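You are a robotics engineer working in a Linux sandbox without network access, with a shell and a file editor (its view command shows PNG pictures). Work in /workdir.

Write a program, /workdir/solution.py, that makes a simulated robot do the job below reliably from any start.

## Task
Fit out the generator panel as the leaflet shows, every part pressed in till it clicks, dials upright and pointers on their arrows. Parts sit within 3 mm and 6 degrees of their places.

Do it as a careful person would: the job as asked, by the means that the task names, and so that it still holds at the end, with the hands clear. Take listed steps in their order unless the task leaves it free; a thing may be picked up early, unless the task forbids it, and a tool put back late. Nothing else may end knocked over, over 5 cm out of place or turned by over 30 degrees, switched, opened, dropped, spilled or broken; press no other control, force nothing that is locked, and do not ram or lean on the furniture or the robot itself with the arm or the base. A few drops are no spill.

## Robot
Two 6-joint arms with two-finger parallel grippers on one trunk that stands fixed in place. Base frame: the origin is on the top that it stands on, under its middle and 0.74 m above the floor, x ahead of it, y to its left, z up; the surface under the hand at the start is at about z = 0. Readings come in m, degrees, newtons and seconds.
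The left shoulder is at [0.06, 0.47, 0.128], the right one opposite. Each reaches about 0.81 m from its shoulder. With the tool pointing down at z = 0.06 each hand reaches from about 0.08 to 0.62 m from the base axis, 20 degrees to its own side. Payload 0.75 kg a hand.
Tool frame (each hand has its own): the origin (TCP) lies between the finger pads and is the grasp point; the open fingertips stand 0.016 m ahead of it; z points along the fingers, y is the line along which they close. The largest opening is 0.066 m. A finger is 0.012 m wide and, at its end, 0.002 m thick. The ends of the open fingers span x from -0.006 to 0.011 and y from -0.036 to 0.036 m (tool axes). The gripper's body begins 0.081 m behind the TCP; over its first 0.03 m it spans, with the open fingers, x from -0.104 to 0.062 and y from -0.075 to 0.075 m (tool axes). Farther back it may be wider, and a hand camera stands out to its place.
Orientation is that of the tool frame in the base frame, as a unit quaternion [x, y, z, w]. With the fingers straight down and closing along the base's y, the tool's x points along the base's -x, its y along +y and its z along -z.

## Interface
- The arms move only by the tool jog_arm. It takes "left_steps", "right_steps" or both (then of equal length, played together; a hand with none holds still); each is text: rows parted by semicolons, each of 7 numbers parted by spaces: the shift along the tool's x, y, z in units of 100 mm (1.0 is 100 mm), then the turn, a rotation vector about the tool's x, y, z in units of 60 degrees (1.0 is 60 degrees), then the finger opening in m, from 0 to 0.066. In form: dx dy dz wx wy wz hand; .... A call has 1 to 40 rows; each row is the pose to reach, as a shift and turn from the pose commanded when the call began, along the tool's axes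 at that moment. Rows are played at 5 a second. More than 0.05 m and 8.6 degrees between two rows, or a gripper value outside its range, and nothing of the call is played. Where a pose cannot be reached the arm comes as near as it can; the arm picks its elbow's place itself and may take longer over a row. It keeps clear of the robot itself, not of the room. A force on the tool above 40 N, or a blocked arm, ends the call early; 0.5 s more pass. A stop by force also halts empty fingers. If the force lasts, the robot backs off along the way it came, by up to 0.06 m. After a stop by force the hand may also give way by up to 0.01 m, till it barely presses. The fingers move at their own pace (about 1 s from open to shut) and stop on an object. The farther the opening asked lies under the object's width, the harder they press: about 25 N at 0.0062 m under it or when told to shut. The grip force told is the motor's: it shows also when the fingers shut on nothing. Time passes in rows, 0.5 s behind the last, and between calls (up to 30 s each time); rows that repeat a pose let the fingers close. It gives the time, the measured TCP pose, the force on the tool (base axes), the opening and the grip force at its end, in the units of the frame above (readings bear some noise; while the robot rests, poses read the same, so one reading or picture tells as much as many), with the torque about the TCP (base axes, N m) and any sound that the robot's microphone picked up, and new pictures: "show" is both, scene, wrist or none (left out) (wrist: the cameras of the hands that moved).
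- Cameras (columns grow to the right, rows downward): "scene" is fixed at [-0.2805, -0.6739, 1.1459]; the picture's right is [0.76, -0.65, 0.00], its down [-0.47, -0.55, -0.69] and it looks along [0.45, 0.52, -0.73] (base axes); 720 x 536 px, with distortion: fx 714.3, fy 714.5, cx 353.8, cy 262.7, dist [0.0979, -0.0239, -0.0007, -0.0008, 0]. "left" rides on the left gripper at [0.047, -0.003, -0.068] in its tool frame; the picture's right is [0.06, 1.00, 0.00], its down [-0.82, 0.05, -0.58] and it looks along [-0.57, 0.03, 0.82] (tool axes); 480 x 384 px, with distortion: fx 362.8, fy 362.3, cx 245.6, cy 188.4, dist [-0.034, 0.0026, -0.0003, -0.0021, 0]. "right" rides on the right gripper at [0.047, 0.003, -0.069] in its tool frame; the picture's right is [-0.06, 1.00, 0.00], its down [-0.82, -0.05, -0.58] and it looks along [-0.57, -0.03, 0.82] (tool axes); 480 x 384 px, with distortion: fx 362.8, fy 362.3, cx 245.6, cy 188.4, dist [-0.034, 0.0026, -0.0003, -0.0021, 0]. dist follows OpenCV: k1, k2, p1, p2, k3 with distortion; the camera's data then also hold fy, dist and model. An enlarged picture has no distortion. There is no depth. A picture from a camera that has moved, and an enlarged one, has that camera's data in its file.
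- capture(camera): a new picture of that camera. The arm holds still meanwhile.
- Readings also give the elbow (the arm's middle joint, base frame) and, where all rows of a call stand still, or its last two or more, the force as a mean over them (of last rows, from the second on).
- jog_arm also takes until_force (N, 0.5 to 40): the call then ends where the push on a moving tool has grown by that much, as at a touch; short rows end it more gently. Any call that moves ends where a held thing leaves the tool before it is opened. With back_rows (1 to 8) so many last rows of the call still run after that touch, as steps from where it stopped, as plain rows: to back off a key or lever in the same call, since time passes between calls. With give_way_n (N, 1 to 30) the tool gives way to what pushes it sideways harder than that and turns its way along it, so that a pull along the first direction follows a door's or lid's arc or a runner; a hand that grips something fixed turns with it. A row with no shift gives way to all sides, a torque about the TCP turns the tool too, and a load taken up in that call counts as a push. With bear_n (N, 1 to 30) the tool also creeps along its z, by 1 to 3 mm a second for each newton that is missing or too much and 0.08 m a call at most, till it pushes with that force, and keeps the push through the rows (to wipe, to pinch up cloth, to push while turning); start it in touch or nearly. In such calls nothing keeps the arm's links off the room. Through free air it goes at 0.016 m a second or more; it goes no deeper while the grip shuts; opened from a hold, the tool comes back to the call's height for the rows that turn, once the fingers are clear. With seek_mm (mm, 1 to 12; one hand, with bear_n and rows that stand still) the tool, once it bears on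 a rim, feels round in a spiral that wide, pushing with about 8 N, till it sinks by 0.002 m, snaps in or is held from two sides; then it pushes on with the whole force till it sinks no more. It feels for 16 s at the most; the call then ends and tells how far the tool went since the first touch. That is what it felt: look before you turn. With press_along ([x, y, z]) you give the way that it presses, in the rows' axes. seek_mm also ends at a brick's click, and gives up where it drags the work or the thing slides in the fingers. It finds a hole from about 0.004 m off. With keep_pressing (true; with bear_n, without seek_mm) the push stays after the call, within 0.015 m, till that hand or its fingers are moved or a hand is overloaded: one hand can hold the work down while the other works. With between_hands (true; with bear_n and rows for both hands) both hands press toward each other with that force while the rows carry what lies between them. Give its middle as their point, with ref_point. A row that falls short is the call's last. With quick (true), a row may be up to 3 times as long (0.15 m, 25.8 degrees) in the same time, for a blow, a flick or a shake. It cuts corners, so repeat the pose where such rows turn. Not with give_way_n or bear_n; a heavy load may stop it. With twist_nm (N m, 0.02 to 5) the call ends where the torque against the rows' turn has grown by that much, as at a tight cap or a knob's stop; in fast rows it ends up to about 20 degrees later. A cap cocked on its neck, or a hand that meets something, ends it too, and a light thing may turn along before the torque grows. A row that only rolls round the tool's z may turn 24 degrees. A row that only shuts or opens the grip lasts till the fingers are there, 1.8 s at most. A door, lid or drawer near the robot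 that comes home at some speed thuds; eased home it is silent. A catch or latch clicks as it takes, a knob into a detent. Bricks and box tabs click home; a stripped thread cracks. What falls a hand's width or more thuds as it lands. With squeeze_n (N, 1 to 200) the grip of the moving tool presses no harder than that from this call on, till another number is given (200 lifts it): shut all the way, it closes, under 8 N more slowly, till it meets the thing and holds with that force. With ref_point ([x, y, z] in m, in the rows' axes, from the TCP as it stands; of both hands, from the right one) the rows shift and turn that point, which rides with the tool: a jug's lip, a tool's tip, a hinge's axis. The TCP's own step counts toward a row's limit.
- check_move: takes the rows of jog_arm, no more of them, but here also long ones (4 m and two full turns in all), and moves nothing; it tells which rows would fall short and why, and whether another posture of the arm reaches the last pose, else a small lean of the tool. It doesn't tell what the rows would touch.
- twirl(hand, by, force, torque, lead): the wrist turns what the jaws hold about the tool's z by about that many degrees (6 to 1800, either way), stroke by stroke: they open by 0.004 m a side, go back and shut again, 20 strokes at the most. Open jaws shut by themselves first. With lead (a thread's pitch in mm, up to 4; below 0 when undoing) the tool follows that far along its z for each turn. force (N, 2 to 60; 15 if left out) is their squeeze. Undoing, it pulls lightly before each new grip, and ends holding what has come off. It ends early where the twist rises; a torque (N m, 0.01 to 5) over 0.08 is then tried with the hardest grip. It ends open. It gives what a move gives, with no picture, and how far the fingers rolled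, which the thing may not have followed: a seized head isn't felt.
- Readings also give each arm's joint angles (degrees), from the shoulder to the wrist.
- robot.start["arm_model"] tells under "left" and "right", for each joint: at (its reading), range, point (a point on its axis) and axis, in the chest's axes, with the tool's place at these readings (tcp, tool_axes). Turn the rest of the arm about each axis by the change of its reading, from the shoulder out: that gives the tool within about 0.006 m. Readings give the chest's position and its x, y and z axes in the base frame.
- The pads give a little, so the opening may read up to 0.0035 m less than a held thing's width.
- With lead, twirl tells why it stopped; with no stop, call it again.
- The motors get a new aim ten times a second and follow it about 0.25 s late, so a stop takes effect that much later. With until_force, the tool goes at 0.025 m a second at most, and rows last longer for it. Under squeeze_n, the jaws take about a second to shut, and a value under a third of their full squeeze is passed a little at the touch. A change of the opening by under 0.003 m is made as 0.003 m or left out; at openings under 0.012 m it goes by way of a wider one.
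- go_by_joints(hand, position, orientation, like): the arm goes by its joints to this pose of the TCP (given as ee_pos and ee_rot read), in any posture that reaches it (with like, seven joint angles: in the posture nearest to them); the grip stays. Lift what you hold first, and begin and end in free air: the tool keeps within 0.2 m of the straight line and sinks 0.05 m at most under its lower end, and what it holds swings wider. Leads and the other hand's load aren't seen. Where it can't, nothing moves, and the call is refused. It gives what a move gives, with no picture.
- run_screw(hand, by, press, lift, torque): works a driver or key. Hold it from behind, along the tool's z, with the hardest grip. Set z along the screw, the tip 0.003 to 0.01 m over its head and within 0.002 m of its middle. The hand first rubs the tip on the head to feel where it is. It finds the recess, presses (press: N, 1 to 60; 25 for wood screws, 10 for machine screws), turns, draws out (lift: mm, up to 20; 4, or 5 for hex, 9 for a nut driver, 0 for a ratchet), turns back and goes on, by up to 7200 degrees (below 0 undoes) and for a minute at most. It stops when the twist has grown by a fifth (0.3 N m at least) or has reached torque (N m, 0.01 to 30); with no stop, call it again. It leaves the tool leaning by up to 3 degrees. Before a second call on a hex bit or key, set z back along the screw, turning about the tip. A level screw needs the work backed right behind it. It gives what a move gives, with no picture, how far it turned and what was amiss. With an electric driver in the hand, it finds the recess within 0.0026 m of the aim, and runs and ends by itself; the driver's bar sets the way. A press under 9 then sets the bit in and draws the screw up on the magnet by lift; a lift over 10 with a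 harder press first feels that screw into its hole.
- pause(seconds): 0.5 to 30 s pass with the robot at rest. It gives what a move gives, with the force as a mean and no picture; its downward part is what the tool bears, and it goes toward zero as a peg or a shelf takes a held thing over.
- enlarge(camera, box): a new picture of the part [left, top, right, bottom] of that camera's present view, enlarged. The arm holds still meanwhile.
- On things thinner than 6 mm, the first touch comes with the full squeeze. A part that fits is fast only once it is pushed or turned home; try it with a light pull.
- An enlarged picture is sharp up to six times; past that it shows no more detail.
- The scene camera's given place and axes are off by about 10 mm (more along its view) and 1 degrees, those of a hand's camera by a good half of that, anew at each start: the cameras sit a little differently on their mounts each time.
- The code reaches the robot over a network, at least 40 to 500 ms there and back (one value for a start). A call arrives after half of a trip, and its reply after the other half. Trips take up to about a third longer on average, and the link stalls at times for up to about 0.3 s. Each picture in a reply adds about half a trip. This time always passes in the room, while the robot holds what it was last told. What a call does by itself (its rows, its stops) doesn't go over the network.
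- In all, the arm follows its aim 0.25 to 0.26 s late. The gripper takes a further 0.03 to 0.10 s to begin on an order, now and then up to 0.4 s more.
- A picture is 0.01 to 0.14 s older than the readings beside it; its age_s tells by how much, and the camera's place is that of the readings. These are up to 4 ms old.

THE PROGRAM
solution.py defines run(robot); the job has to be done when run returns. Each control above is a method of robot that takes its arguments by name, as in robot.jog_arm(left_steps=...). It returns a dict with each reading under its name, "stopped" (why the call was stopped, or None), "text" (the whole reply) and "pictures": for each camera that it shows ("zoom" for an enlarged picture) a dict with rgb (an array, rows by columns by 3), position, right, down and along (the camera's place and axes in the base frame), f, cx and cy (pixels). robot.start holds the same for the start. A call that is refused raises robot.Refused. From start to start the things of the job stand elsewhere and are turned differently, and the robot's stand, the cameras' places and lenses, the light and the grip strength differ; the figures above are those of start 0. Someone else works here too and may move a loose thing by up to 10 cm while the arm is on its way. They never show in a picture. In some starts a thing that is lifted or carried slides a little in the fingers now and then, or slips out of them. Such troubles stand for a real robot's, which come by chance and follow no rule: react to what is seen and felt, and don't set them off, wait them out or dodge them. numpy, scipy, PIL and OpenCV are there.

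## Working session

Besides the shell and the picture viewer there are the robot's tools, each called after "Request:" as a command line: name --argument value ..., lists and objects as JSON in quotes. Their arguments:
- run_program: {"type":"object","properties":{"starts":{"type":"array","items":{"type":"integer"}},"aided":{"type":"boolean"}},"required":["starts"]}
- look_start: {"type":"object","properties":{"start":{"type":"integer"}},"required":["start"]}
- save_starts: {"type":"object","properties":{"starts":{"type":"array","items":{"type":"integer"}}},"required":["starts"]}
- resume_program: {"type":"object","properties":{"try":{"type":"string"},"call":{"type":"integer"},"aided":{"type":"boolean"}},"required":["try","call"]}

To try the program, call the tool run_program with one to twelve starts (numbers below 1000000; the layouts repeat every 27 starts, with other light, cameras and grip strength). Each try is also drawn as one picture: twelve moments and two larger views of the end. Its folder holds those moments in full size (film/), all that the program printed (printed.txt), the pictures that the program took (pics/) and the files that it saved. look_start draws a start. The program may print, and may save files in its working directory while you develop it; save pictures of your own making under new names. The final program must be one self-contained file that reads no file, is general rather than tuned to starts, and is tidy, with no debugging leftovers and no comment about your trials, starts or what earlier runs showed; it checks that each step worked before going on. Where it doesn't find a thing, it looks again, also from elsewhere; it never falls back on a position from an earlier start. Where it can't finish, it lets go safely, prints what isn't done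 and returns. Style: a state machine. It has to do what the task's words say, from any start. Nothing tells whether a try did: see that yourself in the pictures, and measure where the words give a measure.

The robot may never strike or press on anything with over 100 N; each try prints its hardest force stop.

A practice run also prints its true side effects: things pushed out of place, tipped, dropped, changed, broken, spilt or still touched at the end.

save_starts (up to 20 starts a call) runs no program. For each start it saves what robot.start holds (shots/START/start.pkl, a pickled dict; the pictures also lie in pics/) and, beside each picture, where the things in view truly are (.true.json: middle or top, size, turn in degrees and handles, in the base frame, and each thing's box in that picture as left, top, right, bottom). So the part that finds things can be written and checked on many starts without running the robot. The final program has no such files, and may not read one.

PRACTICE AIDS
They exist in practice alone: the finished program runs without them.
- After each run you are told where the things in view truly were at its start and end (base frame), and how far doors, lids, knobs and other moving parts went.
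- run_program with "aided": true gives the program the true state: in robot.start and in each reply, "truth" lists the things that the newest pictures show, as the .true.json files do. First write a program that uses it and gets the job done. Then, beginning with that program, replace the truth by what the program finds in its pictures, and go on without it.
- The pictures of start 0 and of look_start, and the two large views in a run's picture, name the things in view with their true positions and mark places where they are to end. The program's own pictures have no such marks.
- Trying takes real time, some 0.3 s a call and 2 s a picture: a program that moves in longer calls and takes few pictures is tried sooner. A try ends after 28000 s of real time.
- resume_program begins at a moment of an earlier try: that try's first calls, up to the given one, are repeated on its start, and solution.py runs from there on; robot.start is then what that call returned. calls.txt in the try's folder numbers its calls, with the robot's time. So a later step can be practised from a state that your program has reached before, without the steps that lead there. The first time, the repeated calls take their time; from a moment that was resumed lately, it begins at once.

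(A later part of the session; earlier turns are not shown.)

Request:
run_program --starts '[0,1,3,5,9,10,11,15]'

```text
start 0: the program ran to its end; ended at 1660 s after 757 calls; force stops 0; side effects: none; picture: runs/034_start0/film.png
truly, at the start (base frame, m): generator panel middle [0.24, 0.128, 0.033], turned 179.0 degrees; square speed meter middle [0.43, 0.423, 0.02], turned -36.0 degrees; round oil gauge middle [0.443, -0.134, 0.02], turned -105.0 degrees; alarm buzzer middle [0.278, 0.352, 0.017], turned 99.0 degrees; red mushroom button middle [0.265, -0.169, 0.024], turned 39.0 degrees; panel bulb middle [0.182, 0.301, 0.007], turned 164.0 degrees; panel bulb middle [0.311, -0.058, 0.007], turned -119.0 degrees; panel bulb middle [0.453, 0.178, 0.007], turned 123.0 degrees; panel bulb middle [0.332, 0.28, 0.007], turned -160.0 degrees; white lamp lens middle [0.236, -0.078, 0.014], turned 117.0 degrees; green lamp lens middle [0.416, 0.282, 0.014], turned 5.0 degrees; orange lamp lens middle [0.362, -0.158, 0.014], turned 8.0 degrees; red lamp lens middle [0.302, 0.444, 0.014], turned -50.0 degrees; blue push button middle [0.415, -0.03, 0.013], turned -25.0 degrees; green push button middle [0.569, 0.459, 0.013], turned -81.0 degrees; red push button middle [0.199, -0.148, 0.013], turned 158.0 degrees
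truly, at the end (base frame, m): generator panel middle [0.24, 0.128, 0.033], turned 179.0 degrees; square speed meter middle [0.356, 0.066, 0.044], turned 179.0 degrees; round oil gauge middle [0.28, 0.067, 0.044], turned 179.0 degrees; alarm buzzer middle [0.208, 0.069, 0.049], turned 138.0 degrees; red mushroom button middle [0.518, -0.256, 0.017], turned -40.0 degrees; panel bulb middle [0.182, 0.301, 0.007], turned 164.0 degrees; panel bulb middle [0.311, -0.058, 0.007], turned -119.0 degrees; panel bulb middle [0.453, 0.178, 0.007], turned 123.0 degrees; panel bulb middle [0.332, 0.28, 0.007], turned -160.0 degrees; white lamp lens middle [0.236, -0.078, 0.014], turned 117.0 degrees; green lamp lens middle [0.416, 0.282, 0.014], turned 5.0 degrees; orange lamp lens middle [0.362, -0.158, 0.014], turned 8.0 degrees; red lamp lens middle [0.302, 0.444, 0.014], turned -50.0 degrees; blue push button middle [0.415, -0.03, 0.013], turned -25.0 degrees; green push button middle [0.569, 0.459, 0.013], turned -81.0 degrees; red push button middle [0.199, -0.148, 0.013], turned 158.0 degrees

start 1: the program ran to its end; ended at 1280 s after 694 calls; force stops 0; side effects: none; picture: runs/034_start1/film.png
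truly, at the start (base frame, m): generator panel middle [0.299, 0.109, 0.033], turned 1.0 degrees; square speed meter middle [0.331, 0.478, 0.02], turned 51.0 degrees; round oil gauge middle [0.335, -0.133, 0.02], turned -54.0 degrees; alarm buzzer middle [0.089, 0.33, 0.017], turned 116.0 degrees; red mushroom button middle [0.315, -0.051, 0.024], turned 55.0 degrees; panel bulb middle [0.468, 0.268, 0.007], turned 141.0 degrees; panel bulb middle [0.45, -0.059, 0.007], turned -79.0 degrees; panel bulb middle [0.323, 0.324, 0.007], turned 133.0 degrees; panel bulb middle [0.33, -0.227, 0.007], turned -157.0 degrees; green lamp lens middle [0.218, 0.298, 0.014], turned 117.0 degrees; orange lamp lens middle [0.22, -0.2, 0.014], turned -67.0 degrees; red lamp lens middle [0.585, 0.381, 0.014], turned 171.0 degrees; blue push button middle [0.226, -0.057, 0.013], turned 95.0 degrees; green push button middle [0.178, 0.391, 0.013], turned 151.0 degrees; red push button middle [0.133, -0.096, 0.013], turned 71.0 degrees; yellow push button middle [0.41, 0.335, 0.013], turned 134.0 degrees
truly, at the end (base frame, m): generator panel middle [0.299, 0.109, 0.033], turned 1.0 degrees; square speed meter middle [0.18, 0.167, 0.044], turned 1.0 degrees; round oil gauge middle [0.256, 0.168, 0.044], turned 1.0 degrees; alarm buzzer middle [0.328, 0.169, 0.049], turned 120.0 degrees; red mushroom button middle [0.41, 0.17, 0.056], turned -121.0 degrees; panel bulb middle [0.468, 0.268, 0.007], turned 141.0 degrees; panel bulb middle [0.45, -0.059, 0.007], turned -79.0 degrees; panel bulb middle [0.323, 0.324, 0.007], turned 133.0 degrees; panel bulb middle [0.33, -0.227, 0.007], turned -157.0 degrees; white lamp lens middle [0.422, -0.192, 0.014], turned -162.0 degrees; green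 lamp lens middle [0.218, 0.298, 0.014], turned 117.0 degrees; orange lamp lens middle [0.22, -0.2, 0.014], turned -67.0 degrees; red lamp lens middle [0.585, 0.381, 0.014], turned 171.0 degrees; blue push button middle [0.226, -0.057, 0.013], turned 95.0 degrees; green push button middle [0.178, 0.391, 0.013], turned 151.0 degrees; red push button middle [0.133, -0.096, 0.013], turned 71.0 degrees

start 3: the program ran to its end; ended at 1349 s after 676 calls; force stops 0; side effects: none; picture: runs/034_start3/film.png
truly, at the start (base frame, m): generator panel middle [0.32, 0.11, 0.033], turned -90.0 degrees; square speed meter middle [0.553, 0.396, 0.02], turned -63.0 degrees; round oil gauge middle [0.6, -0.208, 0.02], turned 121.0 degrees; alarm buzzer middle [0.262, 0.424, 0.017], turned -90.0 degrees; red mushroom button middle [0.365, -0.105, 0.024], turned 70.0 degrees; panel bulb middle [0.131, 0.265, 0.007], turned 169.0 degrees; panel bulb middle [0.299, -0.203, 0.007], turned -51.0 degrees; panel bulb middle [0.202, 0.352, 0.007], turned 116.0 degrees; panel bulb middle [0.458, 0.055, 0.007], turned -91.0 degrees; white lamp lens middle [0.124, 0.048, 0.014], turned -135.0 degrees; green lamp lens middle [0.552, 0.47, 0.014], turned -111.0 degrees; orange lamp lens middle [0.464, -0.109, 0.014], turned -79.0 degrees; red lamp lens middle [0.358, 0.462, 0.014], turned -156.0 degrees; blue push button middle [0.144, -0.021, 0.013], turned 100.0 degrees; green push button middle [0.265, 0.339, 0.013], turned 37.0 degrees; red push button middle [0.029, -0.134, 0.013], turned -12.0 degrees
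truly, at the end (base frame, m): generator panel middle [0.32, 0.11, 0.033], turned -90.0 degrees; square speed meter middle [0.38, 0.228, 0.044], turned -90.0 degrees; round oil gauge middle [0.38, 0.152, 0.044], turned -90.0 degrees; alarm buzzer middle [0.38, 0.08, 0.049], turned -61.0 degrees; red mushroom button middle [0.158, 0.114, 0.024], turned -39.0 degrees; panel bulb middle [0.131, 0.265, 0.007], turned 169.0 degrees; panel bulb middle [0.299, -0.203, 0.007], turned -51.0 degrees; panel bulb middle [0.202, 0.352, 0.007], turned 116.0 degrees; panel bulb middle [0.458, 0.055, 0.007], turned -91.0 degrees; white lamp lens middle [0.124, 0.048, 0.014], turned -135.0 degrees; green lamp lens middle [0.552, 0.47, 0.014], turned -111.0 degrees; orange lamp lens middle [0.464, -0.109, 0.014], turned -79.0 degrees; red lamp lens middle [0.358, 0.462, 0.014], turned -156.0 degrees; blue push button middle [0.144, -0.021, 0.013], turned 100.0 degrees; green push button middle [0.265, 0.339, 0.013], turned 37.0 degrees; red push button middle [0.029, -0.134, 0.013], turned -12.0 degrees

start 5: the program ran to its end; ended at 1502 s after 830 calls; force stops 0; side effects: gp stop is still touched; picture: runs/034_start5/film.png
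truly, at the start (base frame, m): generator panel middle [0.32, 0.11, 0.033], turned -90.0 degrees; square speed meter middle [0.446, 0.42, 0.02], turned -96.0 degrees; round oil gauge middle [0.433, -0.205, 0.02], turned 19.0 degrees; alarm buzzer middle [0.251, 0.347, 0.017], turned 142.0 degrees; red mushroom button middle [0.326, -0.146, 0.024], turned -158.0 degrees; panel bulb middle [0.176, 0.276, 0.007], turned -148.0 degrees; panel bulb middle [0.321, -0.088, 0.007], turned 130.0 degrees; panel bulb middle [0.469, 0.229, 0.007], turned -119.0 degrees; panel bulb middle [0.262, -0.134, 0.007], turned 55.0 degrees; white lamp lens middle [0.525, -0.158, 0.014], turned -146.0 degrees; green lamp lens middle [0.223, 0.443, 0.014], turned -110.0 degrees; orange lamp lens middle [0.621, -0.18, 0.014], turned -168.0 degrees; red lamp lens middle [0.387, 0.335, 0.014], turned -14.0 degrees; blue push button middle [0.453, -0.101, 0.013], turned -12.0 degrees; green push button middle [0.119, 0.133, 0.013], turned -65.0 degrees; red push button middle [0.238, -0.18, 0.013], turned 178.0 degrees
truly, at the end (base frame, m): generator panel middle [0.32, 0.11, 0.033], turned -90.0 degrees; square speed meter middle [0.38, 0.228, 0.044], turned -90.0 degrees; round oil gauge middle [0.38, 0.152, 0.044], turned -90.0 degrees; alarm buzzer middle [0.38, 0.08, 0.049], turned -163.0 degrees; red mushroom button middle [0.38, -0.002, 0.072], turned 80.0 degrees; panel bulb middle [0.321, -0.088, 0.007], turned 130.0 degrees; panel bulb middle [0.469, 0.229, 0.007], turned -119.0 degrees; panel bulb middle [0.262, -0.134, 0.007], turned 55.0 degrees; white lamp lens middle [0.525, -0.158, 0.014], turned -146.0 degrees; green lamp lens middle [0.223, 0.443, 0.014], turned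 -110.0 degrees; orange lamp lens middle [0.621, -0.18, 0.014], turned -168.0 degrees; red lamp lens middle [0.387, 0.335, 0.014], turned -14.0 degrees; green push button middle [0.119, 0.133, 0.013], turned -65.0 degrees; red push button middle [0.238, -0.18, 0.013], turned 178.0 degrees; yellow push button middle [0.15, 0.053, 0.013], turned -104.0 degrees; black pointer knob middle [0.517, 0.362, 0.009], turned -72.0 degrees

start 9: the program ran to its end; ended at 1046 s after 631 calls; force stops 0; side effects: none; picture: runs/034_start9/film.png
truly, at the start (base frame, m): generator panel middle [0.271, 0.116, 0.033], turned 180.0 degrees; square speed meter middle [0.452, 0.276, 0.02], turned -77.0 degrees; round oil gauge middle [0.442, -0.108, 0.02], turned -68.0 degrees; alarm buzzer middle [0.513, 0.432, 0.017], turned -64.0 degrees; red mushroom button middle [0.114, -0.197, 0.024], turned -134.0 degrees; panel bulb middle [0.255, 0.442, 0.007], turned -21.0 degrees; panel bulb middle [0.239, -0.029, 0.007], turned 160.0 degrees; panel bulb middle [0.088, 0.297, 0.007], turned -92.0 degrees; panel bulb middle [0.455, -0.189, 0.007], turned 43.0 degrees; white lamp lens middle [0.13, -0.038, 0.014], turned -138.0 degrees; green lamp lens middle [0.299, 0.302, 0.014], turned -169.0 degrees; orange lamp lens middle [0.428, -0.029, 0.014], turned 147.0 degrees; red lamp lens middle [0.351, 0.312, 0.014], turned 64.0 degrees; blue push button middle [0.254, -0.147, 0.013], turned 104.0 degrees; green push button middle [0.178, 0.283, 0.013], turned 96.0 degrees; red push button middle [0.26, -0.084, 0.013], turned -129.0 degrees
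truly, at the end (base frame, m): generator panel middle [0.271, 0.116, 0.033], turned 180.0 degrees; square speed meter middle [0.389, 0.056, 0.044], turned 180.0 degrees; round oil gauge middle [0.313, 0.056, 0.044], turned 179.0 degrees; alarm buzzer middle [0.241, 0.057, 0.049], turned -142.0 degrees; red mushroom button middle [0.159, 0.057, 0.056], turned 13.0 degrees; panel bulb middle [0.255, 0.442, 0.007], turned -21.0 degrees; panel bulb middle [0.239, -0.029, 0.007], turned 160.0 degrees; panel bulb middle [0.088, 0.297, 0.007], turned -92.0 degrees; panel bulb middle [0.455, -0.189, 0.007], turned 43.0 degrees; white lamp lens middle [0.13, -0.038, 0.014], turned -138.0 degrees; green lamp lens middle [0.299, 0.302, 0.014], turned -169.0 degrees; orange lamp lens middle [0.428, -0.029, 0.014], turned 147.0 degrees; red lamp lens middle [0.351, 0.312, 0.014], turned 64.0 degrees; blue push button middle [0.254, -0.147, 0.013], turned 104.0 degrees; green push button middle [0.178, 0.283, 0.013], turned 96.0 degrees; red push button middle [0.258, -0.083, 0.013], turned -179.0 degrees

start 10: the program ran to its end; ended at 1530 s after 710 calls; force stops 0; side effects: none; picture: runs/034_start10/film.png
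truly, at the start (base frame, m): generator panel middle [0.261, 0.108, 0.033], turned -92.0 degrees; square speed meter middle [0.426, 0.427, 0.02], turned -121.0 degrees; round oil gauge middle [0.448, -0.161, 0.02], turned -77.0 degrees; alarm buzzer middle [0.572, 0.411, 0.017], turned 128.0 degrees; red mushroom button middle [0.242, -0.146, 0.024], turned 119.0 degrees; panel bulb middle [0.305, 0.427, 0.007], turned 166.0 degrees; panel bulb middle [0.287, -0.23, 0.007], turned -120.0 degrees; panel bulb middle [0.155, 0.299, 0.007], turned 167.0 degrees; panel bulb middle [0.222, -0.208, 0.007], turned 16.0 degrees; white lamp lens middle [0.152, -0.093, 0.014], turned 168.0 degrees; green lamp lens middle [0.269, 0.474, 0.014], turned -63.0 degrees; orange lamp lens middle [0.01, -0.17, 0.014], turned 174.0 degrees; red lamp lens middle [0.035, 0.211, 0.014], turned -59.0 degrees; blue push button middle [0.311, -0.116, 0.013], turned -15.0 degrees; green push button middle [0.413, 0.13, 0.013], turned -38.0 degrees; yellow push button middle [0.39, 0.338, 0.013], turned 15.0 degrees
truly, at the end (base frame, m): generator panel middle [0.261, 0.108, 0.033], turned -92.0 degrees; square speed meter middle [0.325, 0.224, 0.044], turned -92.0 degrees; round oil gauge middle [0.044, -0.336, 0.02], turned -84.0 degrees; alarm buzzer middle [0.468, 0.401, 0.014], turned 10.0 degrees; red mushroom button middle [0.242, -0.146, 0.024], turned 119.0 degrees; panel bulb middle [0.305, 0.427, 0.007], turned 166.0 degrees; panel bulb middle [0.287, -0.23, 0.007], turned -120.0 degrees; panel bulb middle [0.155, 0.299, 0.007], turned 167.0 degrees; panel bulb middle [0.222, -0.208, 0.007], turned 16.0 degrees; white lamp lens middle [0.152, -0.093, 0.014], turned 168.0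 degrees; orange lamp lens middle [0.01, -0.17, 0.014], turned 174.0 degrees; red lamp lens middle [0.035, 0.211, 0.014], turned -59.0 degrees; blue push button middle [0.311, -0.116, 0.013], turned -15.0 degrees; green push button middle [0.413, 0.13, 0.013], turned -38.0 degrees; red push button middle [0.505, -0.27, 0.013], turned 61.0 degrees; yellow push button middle [0.423, 0.271, 0.013], turned 122.0 degrees

start 11: the program ran to its end; ended at 1506 s after 751 calls; force stops 3, the hardest at 40 N; side effects: none; picture: runs/034_start11/film.png
truly, at the start (base frame, m): generator panel middle [0.296, 0.078, 0.033], turned 172.0 degrees; square speed meter middle [0.579, 0.425, 0.02], turned 130.0 degrees; round oil gauge middle [0.512, -0.198, 0.02], turned -22.0 degrees; alarm buzzer middle [0.402, 0.432, 0.017], turned -114.0 degrees; red mushroom button middle [0.273, -0.151, 0.024], turned -109.0 degrees; panel bulb middle [0.518, 0.42, 0.007], turned -68.0 degrees; panel bulb middle [0.167, -0.17, 0.007], turned -142.0 degrees; panel bulb middle [0.063, 0.247, 0.007], turned -156.0 degrees; panel bulb middle [0.514, -0.13, 0.007], turned 30.0 degrees; white lamp lens middle [0.368, -0.093, 0.014], turned -39.0 degrees; green lamp lens middle [0.34, 0.243, 0.014], turned -150.0 degrees; orange lamp lens middle [0.446, -0.138, 0.014], turned 87.0 degrees; red lamp lens middle [0.255, 0.474, 0.014], turned 108.0 degrees; blue push button middle [0.136, -0.119, 0.013], turned -164.0 degrees; green push button middle [0.344, 0.338, 0.013], turned 142.0 degrees; red push button middle [0.196, -0.087, 0.013], turned 94.0 degrees
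truly, at the end (base frame, m): generator panel middle [0.296, 0.078, 0.033], turned 172.0 degrees; square speed meter middle [0.404, 0.003, 0.044], turned 172.0 degrees; round oil gauge middle [0.329, 0.013, 0.044], turned 171.0 degrees; alarm buzzer middle [0.307, 0.489, 0.014], turned -65.0 degrees; panel bulb middle [0.518, 0.42, 0.007], turned -68.0 degrees; panel bulb middle [0.063, 0.247, 0.007], turned -156.0 degrees; white lamp lens middle [0.368, -0.093, 0.014], turned -39.0 degrees; green lamp lens middle [0.34, 0.243, 0.014], turned -150.0 degrees; red lamp lens middle [0.255, 0.474, 0.014], turned 108.0 degrees; green push button middle [0.344, 0.338, 0.013], turned 142.0 degrees; red push button middle [0.196, -0.087, 0.013], turned 94.0 degrees; yellow push button middle [0.464, 0.437, 0.013], turned -28.0 degrees; black pointer knob middle [0.477, 0.36, 0.009], turned 73.0 degrees; console backplane middle [0.32, -0.55, 0.013], turned -90.0 degrees; plug-in relay middle [0.302, -0.35, 0.02], turned -83.0 degrees; red plug-in fuse middle [0.243, -0.35, 0.014], turned -78.0 degrees

start 15: the program ran to its end; ended at 918 s after 551 calls; force stops 0; side effects: none; picture: runs/034_start15/film.png
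truly, at the start (base frame, m): generator panel middle [0.32, 0.11, 0.033], turned -90.0 degrees; square speed meter middle [0.108, 0.287, 0.02], turned 61.0 degrees; round oil gauge middle [0.52, -0.174, 0.02], turned 136.0 degrees; alarm buzzer middle [0.221, 0.309, 0.017], turned -146.0 degrees; red mushroom button middle [0.257, -0.14, 0.024], turned -28.0 degrees; panel bulb middle [0.335, 0.423, 0.007], turned -149.0 degrees; panel bulb middle [0.314, -0.08, 0.007], turned 100.0 degrees; panel bulb middle [0.463, 0.13, 0.007], turned -38.0 degrees; panel bulb middle [0.342, -0.205, 0.007], turned -100.0 degrees; white lamp lens middle [0.117, 0.159, 0.014], turned 74.0 degrees; green lamp lens middle [0.329, 0.322, 0.014], turned 143.0 degrees; orange lamp lens middle [0.15, 0.045, 0.014], turned -121.0 degrees; red lamp lens middle [0.597, 0.447, 0.014], turned 53.0 degrees; blue push button middle [0.39, -0.093, 0.013], turned 145.0 degrees; green push button middle [0.246, 0.398, 0.013], turned 91.0 degrees; red push button middle [0.084, -0.084, 0.013], turned -47.0 degrees
truly, at the end (base frame, m): generator panel middle [0.32, 0.11, 0.033], turned -90.0 degrees; square speed meter middle [0.38, 0.228, 0.044], turned -90.0 degrees; round oil gauge middle [0.38, 0.152, 0.044], turned -90.0 degrees; alarm buzzer middle [0.174, 0.276, 0.017], turned 144.0 degrees; red mushroom button middle [0.24, -0.178, 0.024], turned -173.0 degrees; panel bulb middle [0.335, 0.423, 0.007], turned -149.0 degrees; panel bulb middle [0.314, -0.08, 0.007], turned 100.0 degrees; panel bulb middle [0.463, 0.13, 0.007], turned -38.0 degrees; panel bulb middle [0.342, -0.205, 0.007], turned -100.0 degrees; white lamp lens middle [0.117, 0.159, 0.014], turned 74.0 degrees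; green lamp lens middle [0.329, 0.322, 0.014], turned 143.0 degrees; orange lamp lens middle [0.15, 0.045, 0.014], turned -121.0 degrees; red lamp lens middle [0.597, 0.447, 0.014], turned 53.0 degrees; blue push button middle [0.39, -0.093, 0.013], turned 145.0 degrees; green push button middle [0.246, 0.398, 0.013], turned 91.0 degrees; red push button middle [0.084, -0.084, 0.013], turned -47.0 degrees
```

```bash
cd /workdir; wc -l src/*; ls runs | tail -12; python3 dev/ins.py '<<' runs/034_start* | cut -c1-700
```

```text
   145 src/a_geometry.py
   196 src/b_shapes.py
   235 src/c_view.py
   357 src/d_parts.py
   159 src/e_room.py
   240 src/f_arm.py
   198 src/g_plan.py
   211 src/h_scene.py
   506 src/i_job.py
  2247 total
033_start21
033_start25
033_start26
033_start4
034_start0
034_start1
034_start10
034_start11
034_start15
034_start3
034_start5
034_start9
034_0@102 speed meter: |L -0 |I@115 <<TESTDROP>> RECOVER@119 SEARCH@122 |L -41 |L 5 |I@166 f.75/-0.0 f.76/-0.0 d6.2 f.76/-0.0 e6.3(-0.1,-0.5) l1.0 B12(-0.0,-0.2,-0.6) B18(0.0,-0.1,-1.8) P!-0.6 v!.58/.83(0.3,-0.5,-0.9,0)
034_0@186 oil gauge: |R -10 |I@202 <<TESTDROP>> RECOVER@206 SEARCH@209 |L -50 |L -0 |I@251 f.89/-0.5 f.89/0.0 d2.9 S9.6 f.89/0.0 e10.1(-0.1,-1.3) l0.8 P0.8 v.60/.80(0.1,-0.5,0.3,-0) B12(-0.1,0.1,-0.1) B18(-0.4,0.7,-1.1) PUSH! v!.60/.78(-0.2,-0.2,-1.0,0)
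034_0@283 buzzer: |L 5 |I@296 <<TESTDROP>> RECOVER@300 SEARCH@303 |R 35 |R 10 |I@356 d2.1 S8.1 e7.6(0.0,0.1) l0.5 B12(-0.3,-0.4,-0.4) B18(-0.3,-0.7,-1.6) P!-1.0 v!.55/.97(0.0,-0.1,-0.9,0)
034_0@376 mushroom button: |R 25 <<the mushroom button does not show where it was>> RECOVER@380 |R 25 |I@403 <<TESTDROP>> RECOVER@407 SEARCH@410 <<the mushroom button was not found>> RECOVER@516 SEARCH@518 SEARCH@531 SEARCH@589 <<the mushroom button was not found>> RECOVER@642 SEARCH@644 <<the mushroom button was not found>> RECOVER@757
034_1@108 speed meter: |L -0 |I@122 <<TESTDROP>> RECOVER@126 SEARCH@129 SEARCH@142 |L -41 |L 5 |I@252 f.82/-0.0 f.82/-0.0 d6.3 f.82/-0.0 e6.8(0.2,-0.3) l1.3 B12(-0.0,0.1,-0.4) B18(0.4,0.4,-1.4) P!-0.1 v!.56/.86(0.1,-0.4,-0.4,0)
034_1@272 oil gauge: |L -25 |I@286 <<TESTDROP>> RECOVER@290 SEARCH@293 |L 45 |L -38 |L -0 |I@363 h.40(-0.2,0.8,0) f.79/-0.5 f.82/-0.5 d3.5 S7.6 f.82/-0.0 e7.9(-0.7,-0.4) l0.6 P0.6 v.54/.81(-0.3,-0.4,-0.2,-0) B12(-0.0,0.1,-0.2) B18(-0.2,0.7,-0.9) PUSH! v!.55/.87(-0.7,-0.2,-1.7,-0)
034_1@396 buzzer: |L 20 |I@411 <<TESTDROP>> RECOVER@415 SEARCH@418 SEARCH@420 SEARCH@422 SEARCH@424 SEARCH@435 SEARCH@447 <<the buzzer was not found>> RECOVER@516 SEARCH@518 |L -50 <<the buzzer does not show where it was>> RECOVER@528 |L -50 |L -40 |L -0 |I@597 d6.3 e6.9(-0.1,-0.5) l1.7 B12(-0.0,0.1,-0.3) B18(-0.1,0.7,-1.0) P!0.7 v!.51/.89(0.3,-0.6,-0.3,0)
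034_1@616 mushroom button: |L 5 |I@629 <<TESTDROP>> RECOVER@633 SEARCH@636 |L -30 |L -0 |I@676 d6.1 e6.8(-0.1,-0.2) l1.4 B12(-0.1,-0.0,-2.3) P!-1.0 v!.29/.96(0.0,-1.0,-1.6,0)
034_10@103 speed meter: |L -0 |I@116 <<TESTDROP>> RECOVER@120 SEARCH@123 |L -50 h.64(-0.3,-0.9,-4) |L -41 |L -5 |I@188 f.84/0.5 f.84/0.5 d6.4 f.84/0.5 e6.6(-0.4,-0.9) l1.1 B12(-0.5,-0.3,-2.1) P!-1.0 v!.50/.65(-0.1,-0.7,-1.0,0)
034_10@207 oil gauge: |R -30 |I@223 <<TESTDROP>> RECOVER@227 SEARCH@230 SEARCH@232 <<the oil gauge was not found>> RECOVER@337 SEARCH@339 SEARCH@341 SEARCH@343 SEARCH@345 <<the fingers cannot get at the oil gauge>> RECOVER@357 SEARCH@359 SEARCH@361 SEARCH@363 <<the oil gauge was not found>> RECOVER@458 SEARCH@460 SEARCH@464 SEARCH@472 <<the oil gauge was not found>> RECOVER@559 SEARCH@561 SEARCH@565 <<the oil gauge was not found>> GIVE_UP@657
034_10@657 buzzer: |L 15 |I@671 <<TESTDROP>> RECOVER@675 SEARCH@688
034_11@95 speed meter: |L 10 |I@110 <<TESTDROP>> RECOVER@114 SEARCH@117 |L -50 g.33 |L 41 |L -5 |I@197 h.70(0.9,5.0,1) f.63/0.0 <<the left arm was halted: stopped in row 4 (left ha>> RECOVER@201 v.30/.18(-0.3,0.2,-0.8,-90) B12(-0.8,1.2,0.0) B18(-0.8,1.2,-0.1) PUSH v.25/.31(-0.7,-0.0,-0.3,-90) B16(-0.2,0.1,0.0) STOP B22(0.0,0.4,1.0) PUSH v.29/.27(0.1,0.6,-0.1,-90) STOP B20(0.8,-0.6,0.9) PUSH v.24/.33(-0.1,-0.1,0.1,0) STOP B24(0.7,0.2,0.8) PUSH v.22/.41(-0.1,-0.2,0.6,1) <<the speed meter is not home in its socket>> RECOVER@258 SEARCH@260 SEARCH@276 <<the speed meter was not found>> RECOVER@371 SEARCH@373 <<the speed meter was not found>> RECOVER@476 SEARCH@478 |L 10 g.43 |I@498 f.66/2.5 f.67/2
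034_11@587 oil gauge: |R -5 |I@605 <<TESTDROP>> RECOVER@609 SEARCH@612 |L -38 |L 10 |I@656 f.91/0.5 f.91/0.0 d2.8 S7.9 f.90/0.0 e8.6(0.8,-0.9) l1.3 P1.3 v.54/.86(0.2,-0.3,1.1,-0) B12(0.5,-0.1,-0.7) B18(0.4,0.1,-0.8) PUSH v.58/.80(-0.2,0.3,0.8,-0) B16(0.1,0.2,-0.4) B22(-0.3,0.7,-1.1) PUSH! v!.52/.83(0.1,-0.2,-0.4,-1)
034_11@702 buzzer: |L -0 |I@716 <<TESTDROP>> RECOVER@720 SEARCH@732 SEARCH@743
034_15@104 speed meter: |L 5 |I@120 <<TESTDROP>> RECOVER@124 SEARCH@127 |L 20 |I@142 f.78/0.0 f.77/0.0 M(-0.2,1.2) d6.7 f.77/0.0 e7.2(-0.0,-0.7) l0.3 B12(0.2,0.2,-0.6) B18(0.2,0.4,-1.9) P!-1.5 v!.55/.97(0.1,-0.3,-0.9,-0)
034_15@162 oil gauge: |R 15 <<TESTDROP>> RECOVER@182 SEARCH@185 |L 5 |I@203 f.84/0.5 f.85/-0.0 d5.3 h.70(2.8,0.2,6) f.88/-0.0 e4.8(0.0,0.1) t5.7 h.73(-1.3,-0.0,-2) f.81/-0.0 d4.1 S7.4 f.85/-0.0 e7.3(-1.0,-0.2) l1.7 P1.7 v.58/.91(0.1,-0.2,1.3,0) B12(0.0,0.0,-0.3) B18(-0.4,0.4,-1.3) PUSH! v!.55/.90(0.1,-0.3,-0.1,0)
034_15@244 buzzer: |L -0 |I@257 <<TESTDROP>> RECOVER@261 SEARCH@264 |L -50 <<the left arm was halted: out of reach>> RECOVER@274 |L -50 <<the left arm was halted: out of reach>> RECOVER@286 |L -50 <<the left arm was halted: out of reach>> RECOVER@298 |L -50 <<the left arm was halted: out of reach>> RECOVER@310 |L -50 <<the left arm was halted: out of reach>> RECOVER@321 |L -50 <<the left arm was halted: out of reach>> RECOVER@332 |L -50 <<the left arm was halted: out of reach>> RECOVER@344 |L -50 <<the left arm was halted: out of reach>> RECOVER@356 |L -50 <<the left arm was halted: out of reach>> RECOVER@367 |L -50 <<the left arm was halted: out of reach>> RECOVER@377 |L -50 <<the left arm 
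034_15@423 mushroom button: |R 5 |I@440 <<TESTDROP>> RECOVER@444 SEARCH@447 <<no way to bring the mushroom button to its place>> RECOVER@453 <<no way to bring the mushroom button to its place>> RECOVER@457 <<no way to bring the mushroom button to its place>> RECOVER@463 <<no way to bring the mushroom button to its place>> RECOVER@470 <<no way to bring the mushroom button to its place>> RECOVER@475 <<no way to bring the mushroom button to its place>> RECOVER@479 SEARCH@491 SEARCH@504 <<no way to bring the mushroom button to its place>> RECOVER@508 <<no way to bring the mushroom button to its place>> RECOVER@514 <<no way to bring the mushroom button to its place>> RECOVER@522 <<no way to bring
034_3@101 speed meter: |L 10 |I@117 <<TESTDROP>> RECOVER@121 SEARCH@124 |L -51 |L -5 |I@191 f.83/-0.0 f.82/-0.0 d6.0 f.82/-0.0 e6.0(-0.2,-0.1) l0.8 B12(0.4,-0.3,-1.3) P!-0.4 v!.51/.94(0.1,-0.2,-0.6,0)
034_3@211 oil gauge: |R -20 <<TESTDROP>> RECOVER@232 SEARCH@235 SEARCH@247 SEARCH@270 SEARCH@285 <<the oil gauge was not found>> RECOVER@353 SEARCH@355 |R 38 g.48 |L 15 |I@414 f.86/1.5 f.87/0.0 d2.5 S6.9 f.87/0.0 e7.0(-0.4,-0.1) l0.7 P0.7 v.45/.90(-0.1,0.0,0.6,0) B12(0.0,0.0,-0.3) B18(-0.5,0.2,-1.4) PUSH! v!.57/.81(0.1,-0.2,-0.9,-0)
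034_3@445 buzzer: |L -0 |I@459 <<TESTDROP>> RECOVER@463 SEARCH@466 |L -50 |L -45 |L -0 |I@536 h.87(0.1,4.6,1) d2.1 S8.1 e7.8(0.2,0.1) l1.5 B12(-0.2,0.1,-0.4) B18(-0.4,0.6,-1.5) P!0.1 v!.61/.97(-0.2,-0.3,-0.8,0)
034_3@556 mushroom button: |R 5 |I@570 <<TESTDROP>> RECOVER@574 SEARCH@577 <<no way to bring the mushroom button to its place>> RECOVER@584 <<no way to bring the mushroom button to its place>> RECOVER@589 <<no way to bring the mushroom button to its place>> RECOVER@594 <<no way to bring the mushroom button to its place>> RECOVER@599 <<no way to bring the mushroom button to its place>> RECOVER@604 <<no way to bring the mushroom button to its place>> RECOVER@609 <<no way to bring the mushroom button to its place>> RECOVER@616 <<no way to bring the mushroom button to its place>> RECOVER@620 <<no way to bring the mushroom button to its place>> RECOVER@625 <<no way to bring the mushroom button to
034_5@103 speed meter: |L -0 |I@118 <<TESTDROP>> RECOVER@122 SEARCH@125 |L -5 |I@140 f.85/-0.0 f.85/0.0 M(1.2,-0.8) d2.8 S6.4 f.85/-0.0 e6.4(0.0,0.2) l0.5 B12(-0.1,-0.2,-0.4) B18(-0.7,0.1,-1.2) P!-0.8 v!.53/.00(-0.1,-0.3,-0.4,0)
034_5@160 oil gauge: |R 15 <<TESTDROP>> RECOVER@179 SEARCH@182 |R -50 |L 15 |I@228 f.89/-0.0 f.89/-0.0 d2.3 S7.9 f.89/-0.0 e7.9(-0.0,-0.2) l0.8 P0.8 v.59/.88(0.3,0.2,-0.6,0) B12(0.0,-0.1,-0.3) B18(-0.6,0.5,-0.6) PUSH! v!.61/.78(-0.3,-0.2,-1.4,0)
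034_5@260 buzzer: |L -0 |I@273 <<TESTDROP>> RECOVER@277 SEARCH@280 SEARCH@328 <<the buzzer was not found>> RECOVER@396 SEARCH@398 SEARCH@429 <<the buzzer was not found>> RECOVER@510 SEARCH@512 <<the buzzer was not found>> RECOVER@625 SEARCH@627 SEARCH@670 |L -36 g.41 |L 35 |L 5 |I@741 d1.9 S7.4 e7.6(0.5,-0.4) l1.3 B12(0.0,0.0,-0.3) B18(-0.5,0.4,-1.4) P!-0.0 v!.47/.97(0.2,0.1,-0.7,0)
034_5@764 mushroom button: |R 5 |I@780 <<TESTDROP>> RECOVER@784 SEARCH@787 |R -50 |I@819 M(0.9,-1.1) d6.0 e6.3(0.4,-0.8)
034_9@95 speed meter: |L -0 |I@110 <<TESTDROP>> RECOVER@114 SEARCH@117 |R -20 g.45 |I@136 h.72(2.2,6.0,-0) f.86/-0.5 f.80/2.0 d0.2 S1.6 h.68(-2.4,0.7,-4) f.79/2.0 e1.2(-0.6,-2.3) t4.3 f.77/2.0 d0.2 S1.7 f.85/-0.5 e1.2(-1.2,1.0) f.85/-0.5 d0.1 S2.2 h.73(-4.7,0.7,-7) f.74/2.0 e2.2(-0.4,-3.6) t7.4 f.85/-0.5 <<the speed meter sits too far askew in the fingers>> RECOVER@175 |L 10 |I@202 f.84/0.0 f.84/0.0 d5.0 S5.5 f.83/0.0 e5.1(0.5,-0.9) l2.2 B12(0.2,0.2,-2.2) B18(0.4,-0.0,-3.9) P!-1.6 v!.39/.95(-0.4,-0.2,-0.6,-0)
034_9@222 oil gauge: |R -10 |I@239 <<TESTDROP>> RECOVER@243 SEARCH@246 |R -10 |I@261 f.89/-1.5 f.89/0.0 d4.7 S8.1 f.89/0.0 e7.8(0.1,-0.5) l0.7 P0.7 v.64/.82(0.3,0.1,0.4,0) B12(0.2,0.3,-0.2) B18(0.1,-0.2,-0.3) PUSH v.54/.80(0.1,-0.1,0.8,0) B16(-0.2,-0.9,0.2) B22(-1.0,-1.3,-0.7) PUSH! v!.54/.64(-0.4,-1.1,-1.7,0)
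034_9@307 buzzer: |L 5 |I@322 <<TESTDROP>> RECOVER@326 SEARCH@329 SEARCH@355 |L -40 |L -0 |I@395 d2.3 S8.2 e7.9(0.5,-0.0) l0.9 B12(-0.0,0.1,-0.3) B18(0.1,0.8,-1.1) P!-0.3 v!.48/.96(-0.1,-0.3,-1.1,-0)
034_9@415 mushroom button: |R 15 |I@429 <<TESTDROP>> RECOVER@433 SEARCH@436 |R 9 g.22 |R -5 |L -50 |I@508 p.52(2.1,0.1) p.45(0.4,-0.2) d-3.4 S-2.6 p.31(0.5,-0.1) e-3.1(3.6,4.9) p.46(0.2,-0.2) d-4.3 S-2.3 p.19(-0.3,-0.1) e-2.4(5.3,5.3) p.45(0.1,-0.1) d-4.0 S-3.6 p.31(-0.9,0.3) e-3.7(2.4,4.0) p.42(0.3,-0.1) d-3.6 S-3.2 p.23(-0.2,0.3) e-3.0(4.2,4.3) p.46(0.1,-0.2) d-3.4 S-1.4 h.61(8.0,2.4,12) p.39(-0.4,-0.5) e-3.0(15.2,7.6) t12.4 <<the mushroom button did not enter its socket>> RECOVER@566 |R -44 |I@600 d2.7 S4.1 e3.5(0.3,0.7) M(1.2,-0.1) d2.4 S7.8 e7.3(0.0,1.1) l-0.7 B12(0.2,-0.3,-1.2) P!-1.9 v!.39/.98(0.1,0.0,-1.7,0)
```

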